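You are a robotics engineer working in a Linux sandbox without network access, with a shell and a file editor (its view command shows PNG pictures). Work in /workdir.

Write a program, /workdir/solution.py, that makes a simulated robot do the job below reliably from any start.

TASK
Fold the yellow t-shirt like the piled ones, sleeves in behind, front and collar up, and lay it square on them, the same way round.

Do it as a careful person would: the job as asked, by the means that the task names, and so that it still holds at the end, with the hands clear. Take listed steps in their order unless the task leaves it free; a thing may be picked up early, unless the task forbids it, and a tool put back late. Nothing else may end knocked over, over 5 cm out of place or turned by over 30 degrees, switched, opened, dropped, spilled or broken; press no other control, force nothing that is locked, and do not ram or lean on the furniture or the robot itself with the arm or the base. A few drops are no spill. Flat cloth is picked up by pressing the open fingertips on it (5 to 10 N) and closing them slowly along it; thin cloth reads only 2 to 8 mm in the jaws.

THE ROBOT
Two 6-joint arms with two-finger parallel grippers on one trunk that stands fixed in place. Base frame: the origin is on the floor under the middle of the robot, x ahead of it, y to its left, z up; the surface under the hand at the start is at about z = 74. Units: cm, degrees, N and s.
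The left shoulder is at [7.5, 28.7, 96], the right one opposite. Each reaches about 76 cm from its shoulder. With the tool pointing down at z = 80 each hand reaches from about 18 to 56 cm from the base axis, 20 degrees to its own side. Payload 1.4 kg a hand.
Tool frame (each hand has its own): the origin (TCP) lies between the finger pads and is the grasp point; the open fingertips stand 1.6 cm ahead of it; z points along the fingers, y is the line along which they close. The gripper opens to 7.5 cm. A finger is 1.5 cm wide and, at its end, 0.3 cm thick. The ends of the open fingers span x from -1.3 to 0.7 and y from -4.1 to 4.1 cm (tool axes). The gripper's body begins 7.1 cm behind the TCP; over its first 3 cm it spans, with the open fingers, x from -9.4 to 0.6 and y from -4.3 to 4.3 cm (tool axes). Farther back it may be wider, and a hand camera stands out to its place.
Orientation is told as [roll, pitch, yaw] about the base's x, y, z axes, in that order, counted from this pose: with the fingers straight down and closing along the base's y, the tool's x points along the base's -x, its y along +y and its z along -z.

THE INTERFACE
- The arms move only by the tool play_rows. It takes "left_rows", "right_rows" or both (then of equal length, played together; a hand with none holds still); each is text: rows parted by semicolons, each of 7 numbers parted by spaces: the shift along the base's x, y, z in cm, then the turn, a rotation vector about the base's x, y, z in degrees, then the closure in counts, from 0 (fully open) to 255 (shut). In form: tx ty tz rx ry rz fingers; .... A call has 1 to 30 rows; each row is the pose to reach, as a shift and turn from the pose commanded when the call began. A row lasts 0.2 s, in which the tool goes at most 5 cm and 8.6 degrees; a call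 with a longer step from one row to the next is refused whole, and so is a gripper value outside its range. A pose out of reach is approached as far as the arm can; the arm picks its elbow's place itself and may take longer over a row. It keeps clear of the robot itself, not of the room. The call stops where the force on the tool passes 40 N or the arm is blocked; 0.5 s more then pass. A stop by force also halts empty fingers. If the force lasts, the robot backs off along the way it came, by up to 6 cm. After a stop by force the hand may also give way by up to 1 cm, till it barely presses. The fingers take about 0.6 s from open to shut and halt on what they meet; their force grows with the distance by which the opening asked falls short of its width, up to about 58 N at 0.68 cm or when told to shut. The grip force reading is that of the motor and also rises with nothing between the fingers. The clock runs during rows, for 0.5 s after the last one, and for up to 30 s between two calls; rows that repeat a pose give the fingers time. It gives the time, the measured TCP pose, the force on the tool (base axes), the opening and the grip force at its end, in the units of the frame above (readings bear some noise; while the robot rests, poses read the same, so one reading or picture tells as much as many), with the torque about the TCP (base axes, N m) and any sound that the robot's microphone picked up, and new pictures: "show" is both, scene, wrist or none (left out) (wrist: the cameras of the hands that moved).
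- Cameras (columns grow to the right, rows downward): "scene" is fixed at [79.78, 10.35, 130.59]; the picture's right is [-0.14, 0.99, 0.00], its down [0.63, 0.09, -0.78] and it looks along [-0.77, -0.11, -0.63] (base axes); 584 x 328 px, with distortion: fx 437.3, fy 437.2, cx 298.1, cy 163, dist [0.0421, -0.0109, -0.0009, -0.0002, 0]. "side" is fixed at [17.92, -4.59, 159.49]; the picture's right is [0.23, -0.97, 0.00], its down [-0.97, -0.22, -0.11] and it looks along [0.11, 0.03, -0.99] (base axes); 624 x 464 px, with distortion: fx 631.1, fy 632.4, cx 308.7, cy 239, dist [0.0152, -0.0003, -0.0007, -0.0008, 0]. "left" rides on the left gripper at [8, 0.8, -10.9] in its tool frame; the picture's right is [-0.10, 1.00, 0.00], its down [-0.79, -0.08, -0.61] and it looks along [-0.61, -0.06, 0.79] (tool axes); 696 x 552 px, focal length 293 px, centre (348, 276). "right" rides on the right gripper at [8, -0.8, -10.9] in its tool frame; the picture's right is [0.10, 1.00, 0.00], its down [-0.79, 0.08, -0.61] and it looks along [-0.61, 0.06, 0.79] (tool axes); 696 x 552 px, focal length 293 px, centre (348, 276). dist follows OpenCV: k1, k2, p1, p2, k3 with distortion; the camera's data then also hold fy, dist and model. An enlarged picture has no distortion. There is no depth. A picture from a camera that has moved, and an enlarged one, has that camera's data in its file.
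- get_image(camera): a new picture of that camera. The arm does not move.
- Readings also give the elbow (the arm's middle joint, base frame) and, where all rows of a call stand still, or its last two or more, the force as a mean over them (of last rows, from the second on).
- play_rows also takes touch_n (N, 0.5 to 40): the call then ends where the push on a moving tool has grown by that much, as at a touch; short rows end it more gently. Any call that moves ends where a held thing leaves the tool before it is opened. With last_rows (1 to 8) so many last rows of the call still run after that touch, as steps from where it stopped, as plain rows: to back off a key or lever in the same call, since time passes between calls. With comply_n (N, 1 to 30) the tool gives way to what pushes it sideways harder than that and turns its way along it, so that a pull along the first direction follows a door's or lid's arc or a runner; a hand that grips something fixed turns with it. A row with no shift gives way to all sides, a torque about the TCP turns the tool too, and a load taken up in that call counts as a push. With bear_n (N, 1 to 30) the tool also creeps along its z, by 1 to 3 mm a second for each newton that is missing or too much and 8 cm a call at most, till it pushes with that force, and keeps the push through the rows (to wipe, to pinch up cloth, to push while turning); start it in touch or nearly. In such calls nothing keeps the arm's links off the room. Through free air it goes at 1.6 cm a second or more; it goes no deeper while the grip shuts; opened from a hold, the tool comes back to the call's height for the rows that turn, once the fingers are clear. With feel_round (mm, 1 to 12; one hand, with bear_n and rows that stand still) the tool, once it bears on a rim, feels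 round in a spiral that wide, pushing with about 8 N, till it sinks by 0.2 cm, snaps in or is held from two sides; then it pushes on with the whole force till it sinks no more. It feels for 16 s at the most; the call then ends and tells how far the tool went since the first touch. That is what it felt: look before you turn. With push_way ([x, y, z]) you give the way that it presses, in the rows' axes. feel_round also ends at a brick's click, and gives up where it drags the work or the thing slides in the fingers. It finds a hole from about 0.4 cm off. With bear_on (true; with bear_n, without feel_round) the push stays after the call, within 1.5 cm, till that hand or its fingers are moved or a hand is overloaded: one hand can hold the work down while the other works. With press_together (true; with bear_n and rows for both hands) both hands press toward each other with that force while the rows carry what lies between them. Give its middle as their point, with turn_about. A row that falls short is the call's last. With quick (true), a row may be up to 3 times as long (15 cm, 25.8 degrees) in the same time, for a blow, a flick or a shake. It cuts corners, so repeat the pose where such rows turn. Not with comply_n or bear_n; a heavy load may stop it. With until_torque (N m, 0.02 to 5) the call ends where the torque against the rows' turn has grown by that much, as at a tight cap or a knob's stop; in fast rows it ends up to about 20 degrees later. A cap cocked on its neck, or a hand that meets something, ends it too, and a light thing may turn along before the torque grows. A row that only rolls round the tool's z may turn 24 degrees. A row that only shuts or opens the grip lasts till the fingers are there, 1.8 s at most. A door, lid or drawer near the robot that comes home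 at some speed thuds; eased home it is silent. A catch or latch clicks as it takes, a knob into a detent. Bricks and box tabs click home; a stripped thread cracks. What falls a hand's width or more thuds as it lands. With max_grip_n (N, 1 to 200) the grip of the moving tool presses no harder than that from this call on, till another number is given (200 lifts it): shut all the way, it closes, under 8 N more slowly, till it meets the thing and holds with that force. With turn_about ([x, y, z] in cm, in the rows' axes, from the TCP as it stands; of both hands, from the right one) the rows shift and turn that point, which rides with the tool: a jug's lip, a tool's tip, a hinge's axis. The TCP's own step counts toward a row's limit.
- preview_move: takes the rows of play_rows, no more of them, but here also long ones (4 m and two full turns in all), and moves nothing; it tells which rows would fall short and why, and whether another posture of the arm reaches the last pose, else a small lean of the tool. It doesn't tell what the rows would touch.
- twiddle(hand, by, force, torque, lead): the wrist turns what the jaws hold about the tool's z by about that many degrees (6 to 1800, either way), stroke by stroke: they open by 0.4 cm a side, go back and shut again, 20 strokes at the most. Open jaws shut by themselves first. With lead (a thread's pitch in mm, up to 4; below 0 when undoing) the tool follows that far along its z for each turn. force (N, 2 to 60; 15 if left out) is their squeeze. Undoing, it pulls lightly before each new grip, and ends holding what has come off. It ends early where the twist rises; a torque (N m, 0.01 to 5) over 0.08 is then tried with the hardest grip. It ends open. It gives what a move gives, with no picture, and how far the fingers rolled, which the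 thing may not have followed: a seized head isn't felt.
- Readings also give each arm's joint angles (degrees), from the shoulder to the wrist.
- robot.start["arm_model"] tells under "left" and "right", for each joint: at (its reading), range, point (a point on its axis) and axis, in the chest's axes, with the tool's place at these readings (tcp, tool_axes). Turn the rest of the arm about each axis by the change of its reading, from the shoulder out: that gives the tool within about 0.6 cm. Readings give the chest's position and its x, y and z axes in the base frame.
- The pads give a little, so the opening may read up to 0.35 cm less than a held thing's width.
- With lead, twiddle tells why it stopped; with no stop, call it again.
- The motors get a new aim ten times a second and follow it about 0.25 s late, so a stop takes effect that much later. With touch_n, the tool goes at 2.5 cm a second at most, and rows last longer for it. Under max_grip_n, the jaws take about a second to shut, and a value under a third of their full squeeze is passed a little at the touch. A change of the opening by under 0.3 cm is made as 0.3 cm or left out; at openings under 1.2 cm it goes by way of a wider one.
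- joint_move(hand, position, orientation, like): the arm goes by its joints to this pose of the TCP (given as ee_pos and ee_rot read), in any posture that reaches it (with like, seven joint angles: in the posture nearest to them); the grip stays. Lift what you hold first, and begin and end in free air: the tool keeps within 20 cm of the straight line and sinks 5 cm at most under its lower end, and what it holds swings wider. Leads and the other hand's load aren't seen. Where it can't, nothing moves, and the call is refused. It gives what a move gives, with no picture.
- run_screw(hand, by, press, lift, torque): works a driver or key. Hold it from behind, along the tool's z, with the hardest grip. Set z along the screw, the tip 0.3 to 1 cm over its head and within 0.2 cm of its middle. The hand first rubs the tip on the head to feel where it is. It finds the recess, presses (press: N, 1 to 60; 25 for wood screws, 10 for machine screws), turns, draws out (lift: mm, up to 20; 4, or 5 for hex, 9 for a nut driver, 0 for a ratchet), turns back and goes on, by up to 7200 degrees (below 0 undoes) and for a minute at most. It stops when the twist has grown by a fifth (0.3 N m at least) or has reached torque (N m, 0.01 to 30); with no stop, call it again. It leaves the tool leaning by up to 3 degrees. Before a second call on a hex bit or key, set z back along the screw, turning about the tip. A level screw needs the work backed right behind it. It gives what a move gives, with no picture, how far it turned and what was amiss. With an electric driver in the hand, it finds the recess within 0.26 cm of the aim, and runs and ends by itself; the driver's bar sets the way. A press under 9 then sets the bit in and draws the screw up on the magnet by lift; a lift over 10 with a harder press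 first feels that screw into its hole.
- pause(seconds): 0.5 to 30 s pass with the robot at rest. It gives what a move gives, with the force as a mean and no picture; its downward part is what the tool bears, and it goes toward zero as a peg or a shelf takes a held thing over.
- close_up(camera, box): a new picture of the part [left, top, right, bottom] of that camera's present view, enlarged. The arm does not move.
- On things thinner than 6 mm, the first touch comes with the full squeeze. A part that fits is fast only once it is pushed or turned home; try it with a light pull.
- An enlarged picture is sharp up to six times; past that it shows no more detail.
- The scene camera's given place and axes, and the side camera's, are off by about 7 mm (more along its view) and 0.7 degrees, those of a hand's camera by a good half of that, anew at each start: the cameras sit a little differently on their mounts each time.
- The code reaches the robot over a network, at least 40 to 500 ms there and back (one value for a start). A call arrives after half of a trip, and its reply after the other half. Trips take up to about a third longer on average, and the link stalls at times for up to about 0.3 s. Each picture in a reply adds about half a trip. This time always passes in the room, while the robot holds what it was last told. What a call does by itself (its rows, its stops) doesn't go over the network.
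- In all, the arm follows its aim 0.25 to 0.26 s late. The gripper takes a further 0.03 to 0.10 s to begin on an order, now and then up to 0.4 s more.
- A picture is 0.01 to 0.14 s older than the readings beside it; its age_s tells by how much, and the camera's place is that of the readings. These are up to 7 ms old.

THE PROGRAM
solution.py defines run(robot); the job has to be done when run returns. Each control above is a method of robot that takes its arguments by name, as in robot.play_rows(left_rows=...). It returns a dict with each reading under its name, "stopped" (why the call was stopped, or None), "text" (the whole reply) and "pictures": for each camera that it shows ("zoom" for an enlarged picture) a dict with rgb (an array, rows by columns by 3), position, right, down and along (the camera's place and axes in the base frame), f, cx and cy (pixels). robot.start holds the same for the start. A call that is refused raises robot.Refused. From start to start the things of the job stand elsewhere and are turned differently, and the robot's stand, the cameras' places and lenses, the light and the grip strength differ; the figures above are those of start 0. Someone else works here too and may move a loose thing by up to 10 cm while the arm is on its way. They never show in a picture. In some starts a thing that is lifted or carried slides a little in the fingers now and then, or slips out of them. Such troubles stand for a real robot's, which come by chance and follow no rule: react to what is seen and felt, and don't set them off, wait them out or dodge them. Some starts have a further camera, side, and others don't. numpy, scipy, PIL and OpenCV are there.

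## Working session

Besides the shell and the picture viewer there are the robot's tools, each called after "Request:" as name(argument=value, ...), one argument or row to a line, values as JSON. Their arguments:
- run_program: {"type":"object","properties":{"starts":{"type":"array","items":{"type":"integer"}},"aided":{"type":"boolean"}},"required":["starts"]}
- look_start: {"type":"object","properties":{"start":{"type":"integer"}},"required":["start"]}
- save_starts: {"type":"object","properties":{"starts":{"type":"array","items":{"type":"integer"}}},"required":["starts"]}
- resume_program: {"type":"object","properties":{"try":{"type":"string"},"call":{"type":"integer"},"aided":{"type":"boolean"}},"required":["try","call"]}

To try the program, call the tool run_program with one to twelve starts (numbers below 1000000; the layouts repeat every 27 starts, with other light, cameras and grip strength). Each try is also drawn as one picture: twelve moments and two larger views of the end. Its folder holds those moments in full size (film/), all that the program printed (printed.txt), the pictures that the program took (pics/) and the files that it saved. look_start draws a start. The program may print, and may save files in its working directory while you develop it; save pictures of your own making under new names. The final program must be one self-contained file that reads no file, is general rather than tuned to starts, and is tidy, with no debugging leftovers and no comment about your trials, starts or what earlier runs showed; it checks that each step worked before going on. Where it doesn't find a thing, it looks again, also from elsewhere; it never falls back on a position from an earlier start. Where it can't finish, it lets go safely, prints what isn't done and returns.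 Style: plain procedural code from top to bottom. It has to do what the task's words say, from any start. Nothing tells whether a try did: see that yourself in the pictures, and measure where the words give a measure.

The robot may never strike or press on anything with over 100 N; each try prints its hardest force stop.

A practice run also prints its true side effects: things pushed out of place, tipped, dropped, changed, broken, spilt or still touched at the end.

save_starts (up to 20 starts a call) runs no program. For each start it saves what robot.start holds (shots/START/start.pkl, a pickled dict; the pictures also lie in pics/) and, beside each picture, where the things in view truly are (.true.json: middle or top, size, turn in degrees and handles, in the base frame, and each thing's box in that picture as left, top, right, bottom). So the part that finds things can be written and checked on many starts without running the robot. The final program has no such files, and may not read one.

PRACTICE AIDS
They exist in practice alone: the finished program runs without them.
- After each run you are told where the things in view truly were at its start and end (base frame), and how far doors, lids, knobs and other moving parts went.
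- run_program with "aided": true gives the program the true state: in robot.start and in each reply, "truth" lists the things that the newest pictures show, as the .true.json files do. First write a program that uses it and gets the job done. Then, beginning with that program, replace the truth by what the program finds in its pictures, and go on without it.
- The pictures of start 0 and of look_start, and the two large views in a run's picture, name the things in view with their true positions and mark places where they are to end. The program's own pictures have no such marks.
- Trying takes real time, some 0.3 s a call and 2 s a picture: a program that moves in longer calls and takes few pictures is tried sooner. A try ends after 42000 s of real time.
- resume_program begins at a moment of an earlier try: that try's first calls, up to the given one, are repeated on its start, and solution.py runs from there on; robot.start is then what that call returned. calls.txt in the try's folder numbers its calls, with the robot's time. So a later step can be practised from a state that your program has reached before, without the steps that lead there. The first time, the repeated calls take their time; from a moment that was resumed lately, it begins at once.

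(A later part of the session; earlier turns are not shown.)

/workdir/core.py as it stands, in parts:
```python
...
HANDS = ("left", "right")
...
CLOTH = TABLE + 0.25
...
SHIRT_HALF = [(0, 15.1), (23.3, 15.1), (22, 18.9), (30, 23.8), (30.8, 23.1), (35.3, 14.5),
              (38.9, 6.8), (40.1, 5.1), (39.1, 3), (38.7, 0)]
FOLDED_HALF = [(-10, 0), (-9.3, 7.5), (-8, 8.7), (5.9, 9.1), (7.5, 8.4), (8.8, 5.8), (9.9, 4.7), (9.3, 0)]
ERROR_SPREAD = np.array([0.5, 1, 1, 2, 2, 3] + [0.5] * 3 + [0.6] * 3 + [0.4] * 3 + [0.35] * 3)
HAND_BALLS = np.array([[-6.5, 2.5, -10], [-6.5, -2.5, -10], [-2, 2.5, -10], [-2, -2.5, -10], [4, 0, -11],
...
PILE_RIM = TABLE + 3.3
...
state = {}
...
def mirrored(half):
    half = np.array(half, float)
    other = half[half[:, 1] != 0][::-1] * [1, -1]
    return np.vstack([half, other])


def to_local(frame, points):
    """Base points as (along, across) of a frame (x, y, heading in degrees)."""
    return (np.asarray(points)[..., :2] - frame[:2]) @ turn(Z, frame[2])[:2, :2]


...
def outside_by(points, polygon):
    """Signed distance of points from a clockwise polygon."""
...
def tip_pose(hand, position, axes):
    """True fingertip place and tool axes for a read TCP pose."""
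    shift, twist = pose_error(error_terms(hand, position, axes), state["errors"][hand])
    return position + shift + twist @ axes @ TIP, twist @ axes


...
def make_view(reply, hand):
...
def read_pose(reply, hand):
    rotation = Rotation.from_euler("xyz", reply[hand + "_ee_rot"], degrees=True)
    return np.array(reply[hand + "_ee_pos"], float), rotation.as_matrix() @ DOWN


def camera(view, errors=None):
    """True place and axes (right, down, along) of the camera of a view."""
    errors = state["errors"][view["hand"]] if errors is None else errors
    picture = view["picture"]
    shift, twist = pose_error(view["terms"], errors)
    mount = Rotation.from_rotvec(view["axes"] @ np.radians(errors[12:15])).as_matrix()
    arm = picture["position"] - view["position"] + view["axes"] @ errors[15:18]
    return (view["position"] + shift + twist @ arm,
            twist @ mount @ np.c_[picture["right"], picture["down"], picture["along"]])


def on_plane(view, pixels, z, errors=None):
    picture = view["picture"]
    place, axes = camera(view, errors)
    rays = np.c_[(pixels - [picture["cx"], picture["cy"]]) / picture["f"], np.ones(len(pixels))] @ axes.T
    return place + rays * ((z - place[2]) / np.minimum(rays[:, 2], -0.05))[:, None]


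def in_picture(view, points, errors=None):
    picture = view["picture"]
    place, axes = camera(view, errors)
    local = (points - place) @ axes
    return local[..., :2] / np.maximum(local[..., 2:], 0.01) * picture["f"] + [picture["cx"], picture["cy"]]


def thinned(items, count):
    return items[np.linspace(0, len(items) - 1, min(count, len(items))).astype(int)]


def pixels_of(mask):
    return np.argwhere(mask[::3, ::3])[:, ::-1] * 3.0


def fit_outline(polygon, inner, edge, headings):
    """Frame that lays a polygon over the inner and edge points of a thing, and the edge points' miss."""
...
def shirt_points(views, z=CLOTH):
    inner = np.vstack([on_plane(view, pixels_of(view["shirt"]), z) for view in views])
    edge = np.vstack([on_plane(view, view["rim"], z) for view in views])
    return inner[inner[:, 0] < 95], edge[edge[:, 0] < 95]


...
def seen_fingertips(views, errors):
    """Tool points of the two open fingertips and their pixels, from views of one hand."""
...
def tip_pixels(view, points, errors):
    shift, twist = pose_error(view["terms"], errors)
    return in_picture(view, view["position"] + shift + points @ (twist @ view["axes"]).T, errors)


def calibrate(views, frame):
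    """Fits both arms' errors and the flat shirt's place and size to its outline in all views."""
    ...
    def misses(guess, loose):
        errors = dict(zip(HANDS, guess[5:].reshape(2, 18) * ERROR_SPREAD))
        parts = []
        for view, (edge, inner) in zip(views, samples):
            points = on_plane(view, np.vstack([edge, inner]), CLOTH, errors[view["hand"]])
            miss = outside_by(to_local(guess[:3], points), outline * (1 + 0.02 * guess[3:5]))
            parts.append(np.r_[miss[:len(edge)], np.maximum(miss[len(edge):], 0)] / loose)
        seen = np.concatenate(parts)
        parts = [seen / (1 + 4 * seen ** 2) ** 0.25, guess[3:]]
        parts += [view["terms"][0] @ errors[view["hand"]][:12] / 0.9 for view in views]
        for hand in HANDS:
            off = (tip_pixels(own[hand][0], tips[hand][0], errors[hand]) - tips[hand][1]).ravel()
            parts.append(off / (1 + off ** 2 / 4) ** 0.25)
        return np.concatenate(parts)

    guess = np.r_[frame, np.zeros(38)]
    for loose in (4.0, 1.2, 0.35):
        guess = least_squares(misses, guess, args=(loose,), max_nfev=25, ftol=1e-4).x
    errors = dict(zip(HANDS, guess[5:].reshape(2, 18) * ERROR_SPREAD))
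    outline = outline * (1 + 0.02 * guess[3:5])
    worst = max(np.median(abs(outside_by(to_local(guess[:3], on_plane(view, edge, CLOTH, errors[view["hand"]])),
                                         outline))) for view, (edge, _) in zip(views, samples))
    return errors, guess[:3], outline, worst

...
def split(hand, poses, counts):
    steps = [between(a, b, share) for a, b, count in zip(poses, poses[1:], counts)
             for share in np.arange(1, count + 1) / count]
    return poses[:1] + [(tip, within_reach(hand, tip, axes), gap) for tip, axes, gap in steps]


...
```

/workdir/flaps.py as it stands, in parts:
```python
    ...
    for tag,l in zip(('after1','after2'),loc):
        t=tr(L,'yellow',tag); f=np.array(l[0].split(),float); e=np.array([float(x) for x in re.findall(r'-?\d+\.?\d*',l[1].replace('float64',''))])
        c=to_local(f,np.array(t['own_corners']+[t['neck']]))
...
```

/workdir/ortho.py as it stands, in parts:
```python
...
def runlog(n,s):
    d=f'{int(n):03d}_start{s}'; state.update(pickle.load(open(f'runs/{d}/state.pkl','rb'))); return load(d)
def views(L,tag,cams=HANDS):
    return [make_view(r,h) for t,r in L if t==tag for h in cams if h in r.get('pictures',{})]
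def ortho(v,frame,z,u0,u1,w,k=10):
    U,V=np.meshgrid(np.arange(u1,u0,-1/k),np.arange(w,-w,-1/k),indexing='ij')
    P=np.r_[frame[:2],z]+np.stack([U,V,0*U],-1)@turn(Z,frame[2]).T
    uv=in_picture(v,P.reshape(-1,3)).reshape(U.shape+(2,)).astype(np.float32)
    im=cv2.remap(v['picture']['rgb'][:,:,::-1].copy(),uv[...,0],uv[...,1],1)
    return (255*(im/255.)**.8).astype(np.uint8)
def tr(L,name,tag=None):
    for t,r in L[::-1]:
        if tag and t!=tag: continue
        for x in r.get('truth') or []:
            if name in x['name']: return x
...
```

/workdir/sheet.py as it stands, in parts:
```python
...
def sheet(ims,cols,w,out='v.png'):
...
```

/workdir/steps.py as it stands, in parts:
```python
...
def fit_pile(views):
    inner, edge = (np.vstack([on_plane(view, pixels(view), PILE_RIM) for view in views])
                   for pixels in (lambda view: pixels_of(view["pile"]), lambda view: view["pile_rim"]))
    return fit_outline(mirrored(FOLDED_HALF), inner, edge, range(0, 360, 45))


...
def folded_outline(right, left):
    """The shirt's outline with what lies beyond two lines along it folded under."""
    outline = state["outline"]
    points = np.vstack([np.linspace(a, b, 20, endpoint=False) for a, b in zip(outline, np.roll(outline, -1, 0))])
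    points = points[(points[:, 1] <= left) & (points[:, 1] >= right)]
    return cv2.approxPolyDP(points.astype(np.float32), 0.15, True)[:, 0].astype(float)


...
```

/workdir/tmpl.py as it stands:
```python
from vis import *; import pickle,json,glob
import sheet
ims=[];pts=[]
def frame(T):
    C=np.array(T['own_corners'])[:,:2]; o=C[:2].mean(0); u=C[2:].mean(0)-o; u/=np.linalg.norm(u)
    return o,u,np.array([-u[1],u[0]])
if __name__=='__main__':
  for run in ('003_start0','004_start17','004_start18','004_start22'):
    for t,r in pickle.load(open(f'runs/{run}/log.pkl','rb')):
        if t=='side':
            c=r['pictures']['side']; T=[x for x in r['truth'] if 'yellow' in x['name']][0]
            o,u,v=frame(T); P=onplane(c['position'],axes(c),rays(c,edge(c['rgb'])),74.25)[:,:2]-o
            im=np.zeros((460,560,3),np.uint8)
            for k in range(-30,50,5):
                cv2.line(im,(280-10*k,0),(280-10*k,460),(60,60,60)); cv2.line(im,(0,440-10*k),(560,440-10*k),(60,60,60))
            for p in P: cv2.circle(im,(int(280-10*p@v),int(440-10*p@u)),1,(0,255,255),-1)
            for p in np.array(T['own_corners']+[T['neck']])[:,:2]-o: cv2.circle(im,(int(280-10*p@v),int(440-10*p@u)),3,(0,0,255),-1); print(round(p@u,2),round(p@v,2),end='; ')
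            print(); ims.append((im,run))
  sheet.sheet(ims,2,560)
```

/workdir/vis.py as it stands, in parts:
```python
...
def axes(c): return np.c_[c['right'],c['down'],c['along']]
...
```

```bash
cd /workdir && cat > res3.py <<'E'
import sys,core,sheet,glob
from ortho import *
ims=[]
for d in sorted(glob.glob('runs/01[02]_start*/state.pkl')):
  n,s=d.split('/')[1].split('_start'); L=runlog(n,s)
  vs=[make_view(L[0][1],h) for h in HANDS]+views(L,'survey')
  out=[]
  for h in HANDS:
    own=[v for v in vs if v['hand']==h]; p,px=seen_fingertips(own,np.zeros(18)); raw=tip_pixels(own[0],p,np.zeros(18))-px
    out.append(raw[1]-raw[0])
    if s=='20' and n=='012':
      for im in [np.max([v['light'] for v in own],0).astype(np.uint8)[...,None].repeat(3,2),own[0]['picture']['rgb'][:,:,::-1]]:
        im=im.copy()
        for a in px.round().astype(int): im[a[1],a[0]]=(0,0,255)
        for a in (px+raw).round().astype(int): im[a[1],a[0]]=(0,255,0)
        ims.append((im[200:330,220:470],h))
  print(n,s,*out,end=' | ')
sheet.sheet(ims,2,900)
E
python3 res3.py
```

```text
010 0 [-2.21  0.51] [-2.88 -1.34] | 010 1 [-3.39  0.39] [-5.41 -1.21] | 010 17 [ 9.78 -0.45] [ 6.36 -0.09] | 010 18 [-0.42  0.18] [-0.83  1.45] | 010 19 [-10.58   0.4 ] [-3.07 -0.25] | 010 20 [10.88 -0.8 ] [-2.14  0.52] | 010 22 [-12.74   1.69] [ 0.2  -0.31] | 010 23 [ 1.49 -0.77] [ 2.45 -0.37] | 010 24 [ 2.47 -0.67] [-1.27 -0.38] | 010 4 [-5.82  0.48] [3.66 0.53] | 010 9 [0.2  0.34] [ 0.08 -1.63] | 012 0 [-2.21  0.51] [-2.88 -1.34] | 012 1 [-3.39  0.39] [-5.55 -1.21] | 012 12 [ 9.16 -1.5 ] [-0.93  0.7 ] | 012 17 [ 9.78 -0.45] [ 6.36 -0.09] | 012 18 [-0.42  0.18] [-0.57  1.45] | 012 20 [10.88 -0.8 ] [-2.02  0.52] | 012 22 [-12.74   1.69] [ 0.39 -0.31] | 012 23 [ 1.31 -0.77] [ 2.45 -0.37] | 012 24 [ 2.47 -0.67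] [-1.57 -0.38] | 012 4 [-5.92  0.48] [3.66 0.53] | 012 9 [0.2  0.34] [ 0.08 -1.63] | 
```

View /workdir/v.png

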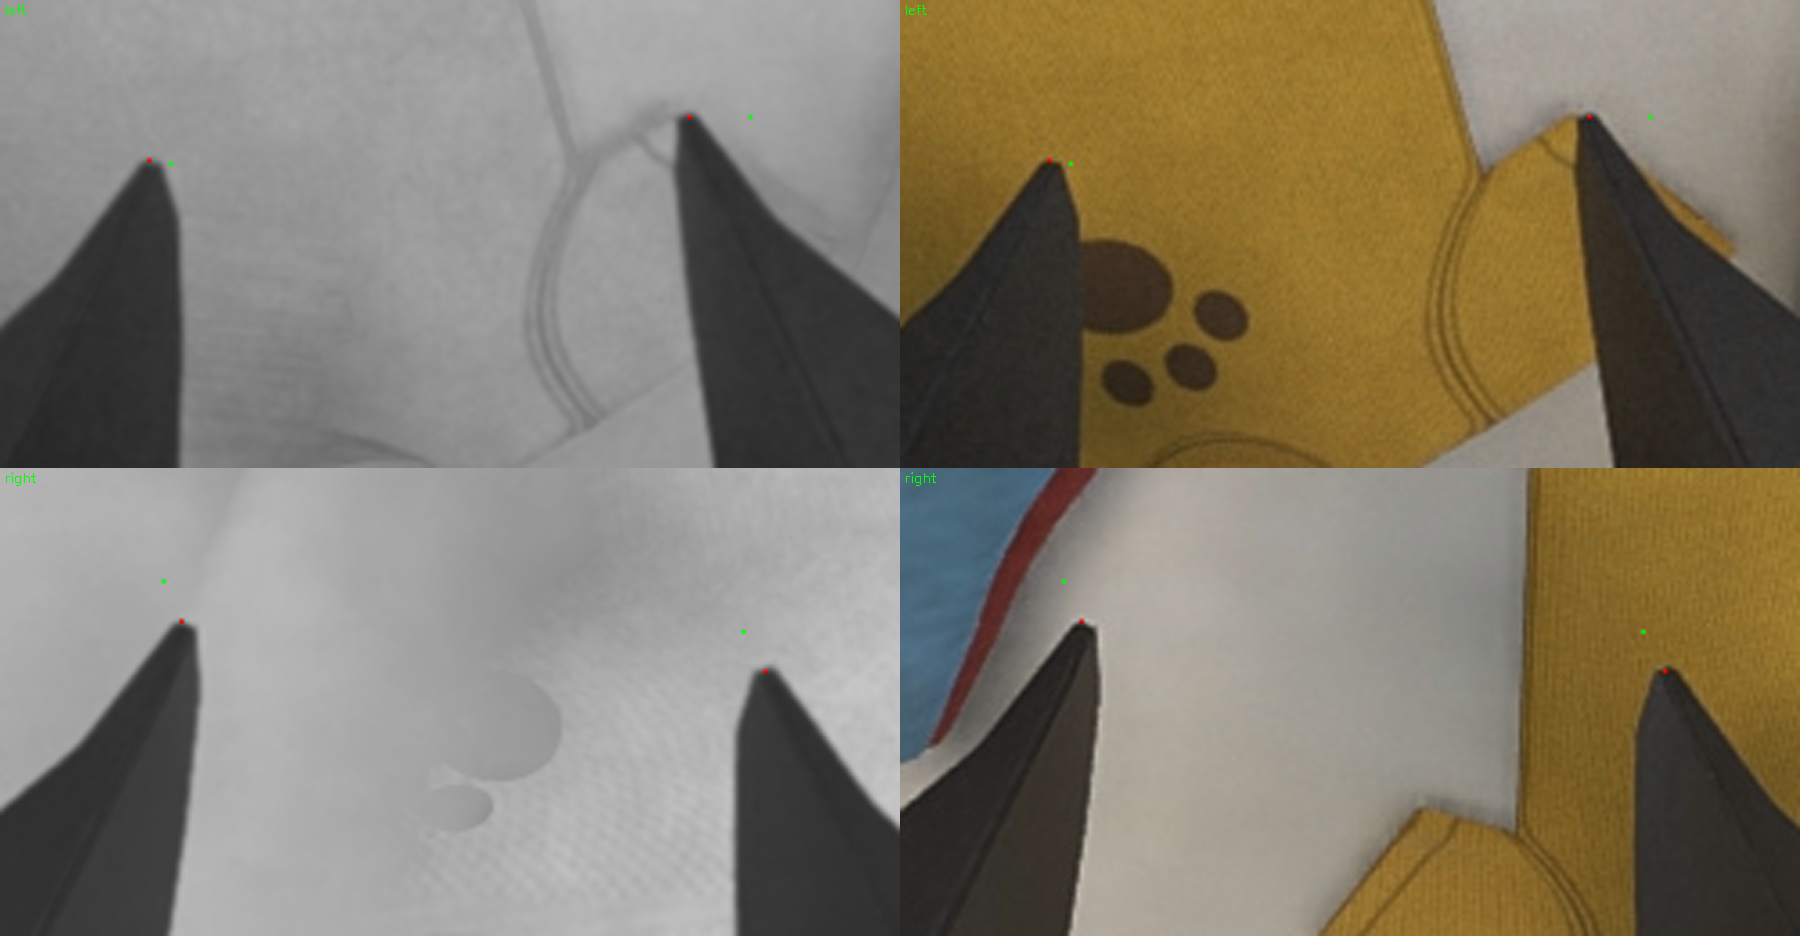

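```bash
cd /workdir && python3 - <<'E'
s=open('core.py').read()
s=s.replace("[0.4] * 3 + [0.35] * 3)","[0.4] * 3 + [0.35] * 3 + [0.03, 0.02])")
s=s.replace('''    rays = np.c_[(pixels - [picture["cx"], picture["cy"]]) / picture["f"], np.ones(len(pixels))] @ axes.T
''','''    errors = state["errors"][view["hand"]] if errors is None else errors
    q=(pixels - [picture["cx"], picture["cy"]]) / picture["f"]/(1+errors[18]); q=q*(1+errors[19]*(q**2).sum(-1,keepdims=True))
    rays = np.c_[q, np.ones(len(pixels))] @ axes.T
''')
s=s.replace('''    return local[..., :2] / np.maximum(local[..., 2:], 0.01) * picture["f"] + [picture["cx"], picture["cy"]]
''','''    errors = state["errors"][view["hand"]] if errors is None else errors
    q=local[..., :2] / np.maximum(local[..., 2:], 0.01); q=q/(1+errors[19]*(q**2).sum(-1,keepdims=True))
    return q * picture["f"]*(1+errors[18]) + [picture["cx"], picture["cy"]]
''')
s=s.replace("np.zeros(18)","np.zeros(20)").replace("reshape(2, 18)","reshape(2, 20)").replace("np.zeros(38)","np.zeros(42)")
open('core2.py','w').write(s)
E
cat > res4.py <<'E'
import sys,core,core2
from ortho import *
from tmpl import frame as tf
for run in sys.argv[1:]:
  n,s=run.split(':'); L=runlog(n,s)
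  vs=[make_view(L[0][1],h) for h in HANDS]+views(L,'survey')
  frame0,_=fit_outline(mirrored(SHIRT_HALF),*shirt_points(vs),range(0,360,45))
  o,u,v=tf(truth:=[x for x in L[0][1]['truth'] if 'yellow' in x['name']][0]); T=np.r_[o,np.degrees(np.arctan2(u[1],u[0]))]
  e,frame,outline,worst=calibrate(vs,frame0); print(s,'old',frame-T,round(worst,2))
  e,frame,outline,worst=core2.calibrate(vs,frame0); print(s,'new',frame-T,round(worst,2),e['left'][12:].round(3),e['right'][12:].round(3))
E
python3 res4.py 012:20 012:22 012:17 012:12 012:0 010:19
```

```text
20 old [ 0.3   0.62 -0.22] 0.21
20 new [0.37 0.41 0.09] 0.27 [-0.36  0.92 -0.06  0.17  0.52 -0.95 -0.01 -0.1 ] [-0.07 -0.1   0.09  0.41 -0.31  0.35  0.01  0.  ]
22 old [-0.49 -0.18 -0.38] 0.14
22 new [-0.49 -0.24 -0.45] 0.14 [ 0.29 -0.15  0.1  -0.64 -0.12  0.57  0.01 -0.  ] [-0.24 -0.06 -0.08 -0.03  0.02  0.11 -0.01  0.01]
17 old [-0.22  0.06 -0.67] 0.11
17 new [-0.4   0.07 -0.55] 0.1 [ 0.08 -0.19  0.09  0.65  0.01 -0.24 -0.02  0.01] [-0.09  0.02 -0.11  0.19 -0.32 -0.21 -0.01  0.01]
12 old [-0.15  0.21 -0.31] 0.1
12 new [-0.23  0.26 -0.26] 0.11 [ 0.15 -0.27 -0.    0.61 -0.36 -0.35 -0.01  0.01] [-0.32 -0.2   0.02 -0.05  0.15  0.02 -0.    0.01]
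0 old [-0.13 -0.34  0.15] 0.08
0 new [-0.07 -0.33  0.26] 0.08 [ 0.23 -0.34 -0.04 -0.45  0.38 -0.04 -0.    0.  ] [ 0.16 -0.14 -0.11 -0.06  0.29  0.06  0.01 -0.  ]
19 old [ 0.13 -0.44  1.07] 0.1
19 new [ 0.34 -0.4   1.  ] 0.12 [ 0.14 -0.35 -0.07 -0.34  0.12  0.44  0.02 -0.  ] [-0.14 -0.03 -0.05  0.25  0.    0.27  0.01 -0.  ]
```

```bash
cd /workdir && rm core2.py; sed 's/parts.append(off \/ (1 + off \*\* 2 \/ 4) \*\* 0.25)/parts.append(off*W[hand])/' core.py > core2.py; echo 'W={"left":1,"right":1}' >> core2.py; cat > res4.py <<'E'
import sys,core,core2
from ortho import *
from tmpl import frame as tf
for run in sys.argv[1:]:
  n,s=run.split(':'); L=runlog(n,s)
  vs=[make_view(L[0][1],h) for h in HANDS]+views(L,'survey')
  frame0,_=fit_outline(mirrored(SHIRT_HALF),*shirt_points(vs),range(0,360,45))
  o,u,v=tf(truth:=[x for x in L[0][1]['truth'] if 'yellow' in x['name']][0]); T=np.r_[o,np.degrees(np.arctan2(u[1],u[0]))]
  for w,k in ((.3,1),(0,1),(0,4),(.3,4)):
    core2.W['left']=w; core2.ERROR_SPREAD=core.ERROR_SPREAD*k
    e,frame,outline,worst=core2.calibrate(vs,frame0); print(s,w,k,frame-T,round(worst,2),e['left'].round(1))
    own=[v for v in vs if v['hand']=='left']; p,px=seen_fingertips(own,np.zeros(18))
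    print('   tips',(tip_pixels(own[0],p,e['left'])-px).ravel(),[np.percentile(abs(outside_by(to_local(frame,on_plane(v,v['rim'],CLOTH,e['left'])),outline)),[50,90]) for v in own])
  for v in own:
    print(v['axes'].T@(v['picture']['position']-v['position']),v['picture']['age_s'])
  for t,r in L[:10]:
    if 'left' in r.get('pictures',{}): print(r['left_ee_pos'],r['left_ee_rot'],r['left_joint angles'])
E
python3 res4.py 012:20
```

```text
20 0.3 1 [ 0.36  0.59 -0.29] 0.19 [-0.4 -1.5  0.5 -0.7 -2.2  3.9 -0.6  0.1 -0.1 -1.1 -0.5  0.2 -0.6  1.4 -0.  -0.1  0.4 -0.7]
   tips [-1.42  0.46  2.82 -0.64] [array([0.16, 0.34]), array([0.07, 0.35]), array([0.19, 0.84]), array([0.19, 0.93])]
20 0 1 [ 0.36  0.52 -0.27] 0.19 [-0.4 -1.6  0.5 -0.7 -2.2  3.8 -0.6  0.2 -0.1 -1.1 -0.5  0.2 -0.6  1.4  0.  -0.2  0.2 -0.6]
   tips [ 1.3  -0.09  7.37 -1.46] [array([0.16, 0.34]), array([0.07, 0.35]), array([0.2 , 0.85]), array([0.17, 0.94])]
20 0 4 [ 1.11  1.04 -3.55] 0.3 [ 1.4 -4.   4.7 -6.5  0.2  8.9 -2.1 -0.7  0.  -2.6  0.4  0.5 -2.5  5.6  0.2 -2.4  0.1 -1.7]
   tips [ -8.31 -25.04  -1.32 -29.62] [array([0.06, 0.22]), array([0.07, 0.27]), array([0.28, 1.12]), array([0.28, 1.24])]
20 0.3 4 [ 0.61  1.05 -2.17] 0.28 [ 1.5 -4.   4.5 -6.1 -0.1  8.1 -3.2 -0.7 -0.  -3.2  0.6  0.5 -2.1  5.4 -0.3 -0.9  0.  -1.6]
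   tips [-0.5  -0.08  0.49 -2.  ] [array([0.07, 0.21]), array([0.08, 0.25]), array([0.26, 1.1 ]), array([0.27, 1.21])]
[  7.93   0.82 -10.83] 0.08
[  8.01   0.86 -10.91] 0.094
[  7.97   1.02 -10.81] 0.092
[  8.02   0.88 -10.84] 0.063
[30.08, 25.85, 95.22] [0.2, -0.4, -0.6] [8.5, 3.5, 0.0, 107.3, 68.9, 90.2, 7.9]
[28.16, 26.9, 100.98] [0.2, -0.3, 0.4] [6.7, -1.0, 0.0, 98.7, 82.0, 90.2, 7.1]
[37.75, 28.91, 90.21] [0.0, 0.6, -38.9] [6.4, 20.4, 0.0, 98.3, 61.7, 90.3, -32.6]
[42.2, 30.98, 95.6] [0.4, 0.2, -74.9] [5.1, 22.6, 0.0, 82.9, 74.2, 90.3, -69.8]
```

```bash
cd /workdir && python3 - <<'E'
s=open('core.py').read()
s=s.replace('''        errors = dict(zip(HANDS, guess[5:].reshape(2, 18) * ERROR_SPREAD))
        parts = []
        for view, (edge, inner) in zip(views, samples):
            points = on_plane(view, np.vstack([edge, inner]), CLOTH, errors[view["hand"]])
''','''        errors = dict(zip(HANDS, guess[5:41].reshape(2, 18) * ERROR_SPREAD))
        parts = []
        for view, (edge, inner), play in zip(views, samples, guess[41:].reshape(-1,3)):
            points = on_plane(view, np.vstack([edge, inner]), CLOTH, errors[view["hand"]]+np.r_[0,0,0,play*PLAY,np.zeros(12)])
''')
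s=s.replace("np.zeros(38)","np.zeros(38+3*len(views))")
s=s.replace('''    errors = dict(zip(HANDS, guess[5:].reshape(2, 18) * ERROR_SPREAD))
    outline = outline''','''    errors = dict(zip(HANDS, guess[5:41].reshape(2, 18) * ERROR_SPREAD)); state['play']=guess[41:].reshape(-1,3)*PLAY
    outline = outline''')
s+="\nPLAY=.5\n"
open('core2.py','w').write(s)
E
cat > res4.py <<'E'
import sys,core,core2,time
from ortho import *
from tmpl import frame as tf
for run in sys.argv[1:]:
  n,s=run.split(':'); L=runlog(n,s)
  vs=[make_view(L[0][1],h) for h in HANDS]+views(L,'survey')
  frame0,_=fit_outline(mirrored(SHIRT_HALF),*shirt_points(vs),range(0,360,45))
  o,u,v=tf(truth:=[x for x in L[0][1]['truth'] if 'yellow' in x['name']][0]); T=np.r_[o,np.degrees(np.arctan2(u[1],u[0]))]
  for m in (core,core2):
    t0=time.time(); e,frame,outline,worst=m.calibrate(vs,frame0); state['errors']=e
    z={h:[] for h in HANDS}
    for (t,r),(t2,r2) in zip(L,L[1:]):
        for h in HANDS:
            if t[:5]=='pinch' and r[h+'_finger_gap']>3 and r2[h+'_finger_gap']<2: z[h].append(tip_pose(h,*read_pose(r,h))[0][2]-74)
    print(s,frame-T,round(worst,2),np.array(z['left']),np.array(z['right']),round(time.time()-t0))
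  print('   play L',core2.state['play'][::2].round(1).tolist(),e['left'][:12].round(1))
E
python3 res4.py 012:20 012:22 012:17 012:12 012:0 010:19 012:18 012:23
```

```text
20 [ 0.3   0.62 -0.22] 0.21 [1.75 1.7  2.18] [0.31 0.37 0.44] 2
20 [ 0.46  0.69 -0.54] 0.39 [1.81 1.75 2.44] [0.26 0.28 0.57] 3
   play L [[0.4, 0.1, -0.2], [0.3, 0.3, -0.0], [0.1, 0.0, 0.2], [-0.7, -0.6, 0.1]] [-0.4 -1.5  0.2 -0.2 -2.6  4.  -1.2 -0.1  0.  -1.3 -0.4 -0. ]
22 [-0.49 -0.18 -0.38] 0.14 [0.12 0.32 0.78] [0.25 0.18 0.46] 2
22 [-0.29 -0.25 -0.07] 0.21 [-0.02  0.1   0.68] [0.24 0.09 0.29] 3
   play L [[-0.0, -0.2, -0.0], [0.1, -0.0, 0.0], [0.0, 0.3, -0.0], [0.2, -0.0, -0.0]] [ 0.1  0.8  0.3  2.6  1.1 -0.7 -0.2  0.2 -0.1  0.7 -0.   0.1]
17 [-0.22  0.06 -0.67] 0.11 [0.69 0.72 1.16] [0.39 0.19 0.9 ] 2
17 [-0.04  0.19 -1.13] 0.17 [0.49 0.58 1.02] [0.16 0.03 0.84] 3
   play L [[0.1, -0.3, -0.1], [-0.0, -0.1, -0.0], [-0.0, 0.3, 0.1], [0.1, 0.2, 0.1]] [ 0.1  0.2  0.1  0.8  1.4  0.4 -0.2  0.2 -0.1  0.2  0.1  0.2]
12 [-0.15  0.21 -0.31] 0.1 [0.66 0.7  0.99] [0.44 0.43 0.85] 2
12 [ 0.01  0.3  -0.65] 0.16 [0.44 0.52 0.87] [0.27 0.25 0.72] 4
   play L [[-0.0, -0.2, 0.1], [0.0, -0.2, -0.1], [-0.0, 0.2, -0.0], [-0.1, 0.1, 0.1]] [-0.2  0.2 -0.2 -0.6 -0.6  0.5 -0.2  0.2 -0.1 -0.4 -0.   0.1]
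0 [-0.13 -0.34  0.15] 0.08 [0.53 0.45 0.99] [0.44 0.54 0.56] 3
0 [ 0.   -0.38  0.18] 0.12 [0.4  0.36 0.95] [0.38 0.49 0.54] 4
   play L [[-0.1, -0.2, -0.1], [-0.1, 0.1, -0.2], [0.1, 0.2, 0.1], [0.1, 0.0, 0.0]] [ 0.1  0.1 -0.1  0.1  1.  -2.1 -0.1  0.1 -0.   0.1  0.1  0. ]
19 [ 0.13 -0.44  1.07] 0.1 [0.37 0.3  0.97] [0.4 0.5 0.5] 2
19 [ 0.12 -0.41  0.94] 0.12 [0.38 0.31 0.9 ] [0.36 0.45 0.48] 3
   play L [[-0.1, -0.1, -0.1], [-0.3, -0.1, 0.0], [0.0, 0.1, -0.0], [0.1, 0.0, 0.1]] [-0.1 -0.1 -0.2 -0.9 -0.4 -0.3 -0.2 -0.   0.  -0.5  0.1 -0.1]
18 [-0.12  0.77 -0.69] 0.11 [0.66 0.51 0.78] [0.57 0.48 0.34] 2
18 [-0.04  0.73 -0.55] 0.21 [0.65 0.74 0.78] [0.34 0.43 0.44] 3
   play L [[0.0, -0.1, 0.1], [-0.2, -0.1, -0.0], [0.2, 0.1, 0.0], [-0.2, 0.2, -0.1]] [-0.  -0.7 -0.3 -2.6  0.7 -1.2  0.1  0.3  0.1 -1.   0.5 -0.1]
23 [ 0.48 -0.31  0.5 ] 0.11 [0.75 0.7  0.91] [0.29 0.38 0.67] 3
23 [ 0.59 -0.36  0.44] 0.23 [0.73 0.64 0.9 ] [0.18 0.26 0.64] 4
   play L [[-0.0, -0.2, 0.0], [-0.1, 0.2, -0.0], [0.0, 0.2, -0.0], [-0.2, 0.0, -0.0]] [-0.1 -0.1 -0.3 -1.1  1.  -1.1 -0.   0.2 -0.  -0.2 -0.1  0. ]
```

```bash
cd /workdir && cat > res5.py <<'E'
import sys
from ortho import *
from tmpl import frame as tf
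for run in sys.argv[1:]:
  n,s=run.split(':'); L=runlog(n,s)
  vs=[make_view(L[0][1],h) for h in HANDS]+views(L,'survey')
  o,u,v=tf([x for x in L[0][1]['truth'] if 'yellow' in x['name']][0]); T=np.r_[o,np.degrees(np.arctan2(u[1],u[0]))]
  for v in vs[::2]+vs[1::2]:
    p=v['picture']; A=np.c_[p['right'],p['down'],p['along']]; px=thinned(v['rim'],200)
    def miss(g):
        rays=np.c_[(px-[p['cx'],p['cy']])/p['f'],np.ones(len(px))]@(Rotation.from_rotvec(g[3:],degrees=True).as_matrix()@A).T
        c=p['position']+g[:3]; P=c+rays*((CLOTH-c[2])/rays[:,2])[:,None]
        return outside_by(to_local(T,P),mirrored(SHIRT_HALF))
    c,B=camera(v); g0=np.r_[c-p['position'],Rotation.from_matrix(B@np.linalg.inv(A)).as_rotvec(degrees=True)]
    f=least_squares(miss,g0,loss='soft_l1',f_scale=.2)
    print(s,v['hand'][0],'free',f.x.round(1),'model',g0.round(1),np.percentile(abs(f.fun),[50,90]))
E
python3 res5.py 012:20 012:23
```

```text
20 l free [-0.4  1.1  1.4  1.8  0.3 -3.7] model [-0.6  1.   1.2  2.8 -0.6 -4.2] [0.04 0.23]
20 l free [-0.5  1.2  1.3  1.7  0.2 -4. ] model [-0.7  1.   1.2  2.8 -0.6 -4.2] [0.05 0.23]
20 l free [ 1.3  1.   1.2  1.   0.7 -4.4] model [ 0.3  0.1  1.8  3.5 -1.2 -4.2] [0.04 0.15]
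20 l free [-12.   -6.    2.8  10.3 -17.9  -4.8] model [ 0.2 -0.9  2.2  3.8 -2.1 -4.2] [0.25 2.55]
20 r free [ 0.4 -0.1  0.  -2.9  1.4 -3. ] model [ 0.6  0.5 -0.3 -2.9  1.1 -3.1] [0.06 0.19]
20 r free [ 0.5 -0.1 -0.1 -3.2  1.3 -3.2] model [ 0.7  0.4 -0.4 -2.8  1.  -3.2] [0.05 0.23]
20 r free [ 0.2 -0.5 -0.1 -2.4  1.3 -2.7] model [ 0.3  0.4  0.1 -2.9  1.2 -3.1] [0.03 0.14]
20 r free [ 0.5 -0.7 -0.3 -2.4  2.6 -2.8] model [-0.   0.1  0.  -2.6  1.5 -3.2] [0.06 0.22]
23 l free [-0.7 -0.1  0.2 -1.2 -0.7  0.6] model [-0.4 -0.3  0.  -1.6 -0.8  1.2] [0.03 0.16]
23 l free [-0.7 -0.2  0.2 -1.3 -0.9  0.8] model [-0.4 -0.3 -0.  -1.4 -1.   1.2] [0.05 0.21]
23 l free [-0.4  0.3 -0.2 -1.6 -1.   0.7] model [-0.1  0.  -0.2 -1.4 -1.1  1.2] [0.04 0.18]
23 l free [ 0.1  0.6 -0.5 -1.9 -0.8  0.8] model [ 0.2  0.2 -0.1 -1.4 -1.   1.2] [0.07 0.21]
23 r free [-1.4  0.4 -0.1  1.7 -3.8  0.8] model [-0.7 -0.1 -0.3  1.8 -3.9  1.4] [0.05 0.21]
23 r free [-1.4  0.5 -0.1  1.7 -3.9  0.6] model [-0.7 -0.  -0.3  2.  -3.8  1.3] [0.04 0.17]
23 r free [-1.   0.2 -0.4  1.9 -3.8  1. ] model [-0.3  0.  -0.3  1.8 -3.7  1.4] [0.04 0.16]
23 r free [-0.4  0.3 -0.1  1.9 -2.8  0.8] model [-0.1  0.2  0.1  1.6 -3.4  1.4] [0.05 0.2 ]
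```

```bash
cd /workdir && cat > res6.py <<'E'
import sys,sheet,glob
from ortho import *
L=runlog(12,20); vs=views(L,'survey'); ims=[]
for v in vs[2::2]:
    im=v['picture']['rgb'][:,:,::-1].copy(); im[v['shirt']]=im[v['shirt']]//2+np.array([120,0,0],np.uint8)
    for p in v['rim'].round().astype(int): im[p[1],p[0]]=(0,0,255)
    ims.append((im,''))
sheet.sheet(ims,2,696)
E
python3 res6.py
```

```text
(no output)
```

View /workdir/v.png

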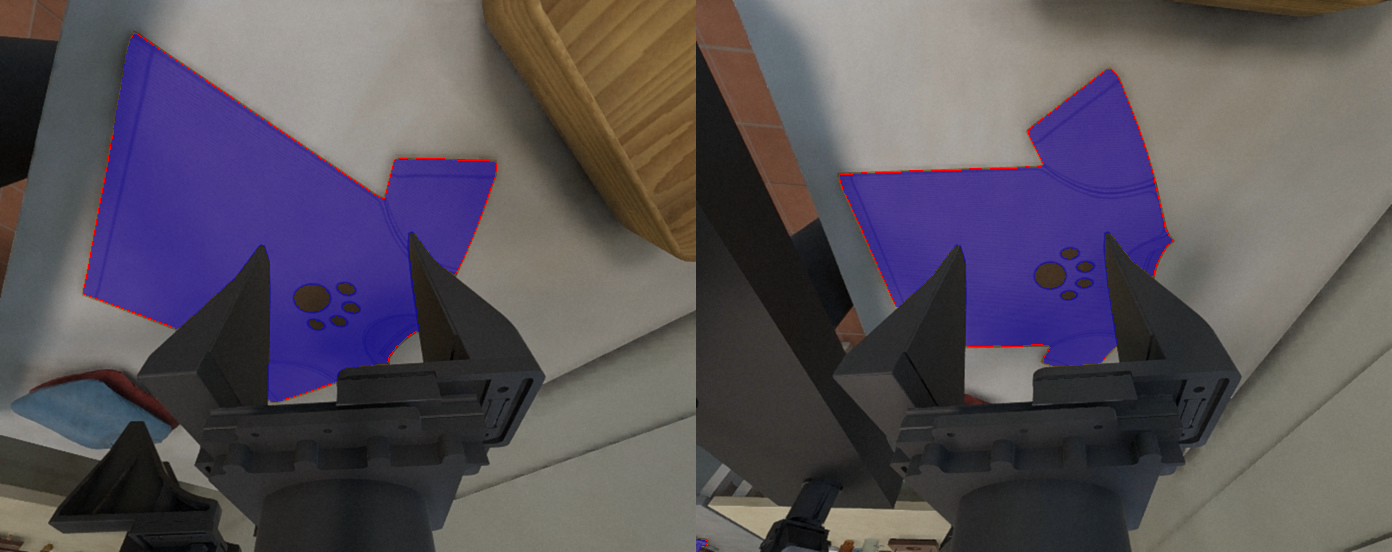

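```bash
cd /workdir && cat > res6.py <<'E'
import sys,sheet,glob
from ortho import *
from tmpl import frame as tf
L=runlog(12,20); vs=[make_view(L[0][1],h) for h in HANDS]+views(L,'survey')
o,u,v=tf([x for x in L[0][1]['truth'] if 'yellow' in x['name']][0]); T=np.r_[o,np.degrees(np.arctan2(u[1],u[0]))]
for v in vs[::2]:
    for px in (v['rim'],pixels_of(v['shirt'])):
        m=outside_by(to_local(T,on_plane(v,px,CLOTH)),mirrored(SHIRT_HALF)); print(len(px),(m>2).sum(),px[m>2][:3],m.max())
E
python3 res6.py
```

```text
748 0 [] 1.1960737214368748
7113 0 [] 1.0917973247748114
648 0 [] 1.307299717842451
5307 0 [] 1.1762287016766972
847 0 [] 1.099457531312257
8225 0 [] 1.0019551707207552
771 9 [[ 10.38 544.33]
 [ 11.5  541.98]
 [ 11.47 540.82]] 115.87698944921533
5568 12 [[  0. 540.]
 [  3. 540.]
 [  6. 540.]] 122.16230404516577
```

```bash
cd /workdir && rm -f core2.py && cat > chk.py <<'E'
import sys,re,glob
from ortho import *
import steps
from steps import folded_outline,fit_pile
for s in '0,1,4,9,12,17,18,22,23'.split(','):
    L=runlog(12,s); T=open(f'runs/012_start{s}/trace.txt').read()
    num=lambda t:[float(x) for x in re.findall(r'-?\d+\.?\d*',t.replace('float64',''))]
    F=[num(re.search(r'frame (.*) worst',T)[1])+[-30,30,0]]+[num(x) for x in re.findall(r'located (.*)',T)]
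    out=[]
    for n,f in enumerate(F):
        v=views(L,f'hover{n+1}'); inner,edge=shirt_points(v,CLOTH+.3*(n>0)); o=folded_outline(*f[3:5])
        edge=edge[np.linalg.norm(edge-camera(v[0])[0],axis=1)<32]
        sc=lambda d:np.percentile(abs(outside_by(to_local(np.array(f[:3])+d,edge),o)),90)
        out.append(f"{sc(0):.1f}/{min(sc(np.r_[3*np.cos(a),3*np.sin(a),0]) for a in np.arange(0,6.28,.39)):.1f}")
    B=tr(L,'blue','pile'); f=np.r_[B['centre'][:2],B['yaw']+90]
    v=views(L,'over3')[0]; near=ndimage.binary_dilation(v['shirt'],iterations=10); r=v['pile_rim'].round().astype(int); v['pile_rim']=v['pile_rim'][~near[r[:,1],r[:,0]]]
    inner,edge=(on_plane(v,p,PILE_RIM) for p in (pixels_of(v['pile']),v['pile_rim']))
    p,m=fit_outline(mirrored(FOLDED_HALF),inner,edge,[f[2]])
    vs=views(L,'pile'); inner,edge=(np.vstack([on_plane(v,g(v),PILE_RIM) for v in vs]) for g in (lambda v:pixels_of(v['pile']),lambda v:v['pile_rim']))
    costs=[np.mean(abs(fit_outline(mirrored(FOLDED_HALF),inner,edge,[f[2]+a])[1])) for a in (0,90,180,270)]
    print(s,out,[round(x[5],1) for x in F[1:]],'over',to_local(f,p[:2]),round(p[2]-f[2],1),np.percentile(abs(m),[50,90]),len(m),'head',np.array(costs))
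E
python3 chk.py
```

```text
0 ['0.9/1.7', '1.6/2.6', '3.3/0.9'] [1.0, 1.6] over [-0.74 -0.5 ] -5.1 [0.41 1.  ] 200 head [0.59 0.7  0.61 0.68]
1 ['0.3/1.7', '1.1/2.5', '2.7/0.8'] [0.7, 1.0] over [-1.04 -0.42] -4.5 [0.5  1.02] 200 head [0.56 0.68 0.58 0.66]
4 ['0.3/2.2', '1.2/2.2', '2.7/1.8'] [0.9, 1.5] over [-0.78 -0.49] -4.0 [0.53 1.02] 200 head [0.59 0.71 0.61 0.7 ]
9 ['0.7/1.8', '1.0/2.7', '2.1/1.2'] [0.7, 1.4] over [ 0.03 -0.27] -1.6 [0.5  1.18] 200 head [0.62 0.72 0.64 0.72]
12 ['0.6/1.9', '2.3/2.7', '3.0/1.1'] [0.7, 1.1] over [-1.08  0.33] -4.6 [0.33 0.82] 200 head [0.54 0.67 0.56 0.65]
17 ['0.9/2.2', '2.1/2.9', '3.3/0.9'] [0.7, 1.4] over [ 0.38 -0.52] -0.1 [0.43 1.07] 200 head [0.63 0.73 0.65 0.73]
18 ['1.2/1.7', '1.5/2.0', '2.4/1.0'] [1.0, 1.2] over [-0.32  0.31] -1.3 [0.75 0.92] 200 head [0.63 0.72 0.65 0.71]
22 ['0.5/1.5', '5.4/2.9', '2.9/1.2'] [0.9, 1.6] over [-1.02  0.15] 1.0 [0.68 0.98] 200 head [0.63 0.73 0.64 0.72]
23 ['0.4/2.0', '1.1/2.3', '2.6/1.1'] [0.8, 1.4] over [-0.11 -0.72] -2.9 [0.56 1.1 ] 200 head [0.57 0.69 0.59 0.68]
```

```bash
cd /workdir && cat > chk2.py <<'E'
import sys,re,glob
from ortho import *
import steps,sheet
from steps import folded_outline,fit_pile
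im=np.full((780,780,3),255,np.uint8); P=lambda p:(390-30*np.asarray(p)[...,::-1]).round().astype(np.int32); tops=[]; allp=[]
for s in '0,1,4,9,12,17,18,22,23'.split(','):
    L=runlog(12,s); T=open(f'runs/012_start{s}/trace.txt').read()
    num=lambda t:[float(x) for x in re.findall(r'-?\d+\.?\d*',t.replace('float64',''))]
    F=[num(re.search(r'frame (.*) worst',T)[1])+[-30,30,0]]+[num(x) for x in re.findall(r'located (.*)',T)]
    out=[]
    for n,f in enumerate(F):
        v=views(L,f'hover{n+1}'); o=folded_outline(*f[3:5])
        E=[on_plane(v[0],v[0]['rim'],CLOTH+h) for h in np.linspace(0,.8*n,3)]
        near=np.linalg.norm(E[0]-camera(v[0])[0],axis=1)<32
        sc=lambda d:np.percentile(np.min([abs(outside_by(to_local(np.array(f[:3])+d,e[near]),o)) for e in E],0),90)
        out.append(f"{sc(0):.1f}/{min(sc(np.r_[4*np.cos(a),4*np.sin(a),0]) for a in np.arange(0,6.28,.39)):.1f}")
    print(s,out)
    B=tr(L,'blue','pile'); f=np.r_[B['centre'][:2],B['yaw']+90]
    for v,c in zip(views(L,'pile'),((255,0,0),(0,0,255))):
        q=to_local(f,on_plane(v,v['pile_rim'],PILE_RIM)); allp.append(q)
        for p in P(q): cv2.circle(im,tuple(map(int,p)),0,c)
        if s=='0': tops.append((ortho(v,f,78,-13,13,13,30),''))
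cv2.polylines(im,[P(mirrored(FOLDED_HALF))],True,(0,160,0),2)
sheet.sheet([(im,'')]+tops,3,620)
E
python3 chk2.py
```

```text
0 ['0.9/2.4', '1.1/3.2', '0.2/0.1']
1 ['0.3/2.2', '0.6/2.8', '0.9/0.7']
4 ['0.3/3.0', '0.7/2.5', '2.3/1.0']
9 ['0.7/2.5', '0.6/3.0', '1.5/0.7']
12 ['0.6/2.6', '1.6/3.1', '1.6/0.6']
17 ['0.9/2.6', '1.5/3.1', '0.7/0.6']
18 ['1.2/2.7', '1.1/2.5', '1.7/0.6']
22 ['0.5/2.2', '4.6/2.7', '1.5/0.8']
23 ['0.4/2.8', '0.4/2.8', '1.7/0.7']
```

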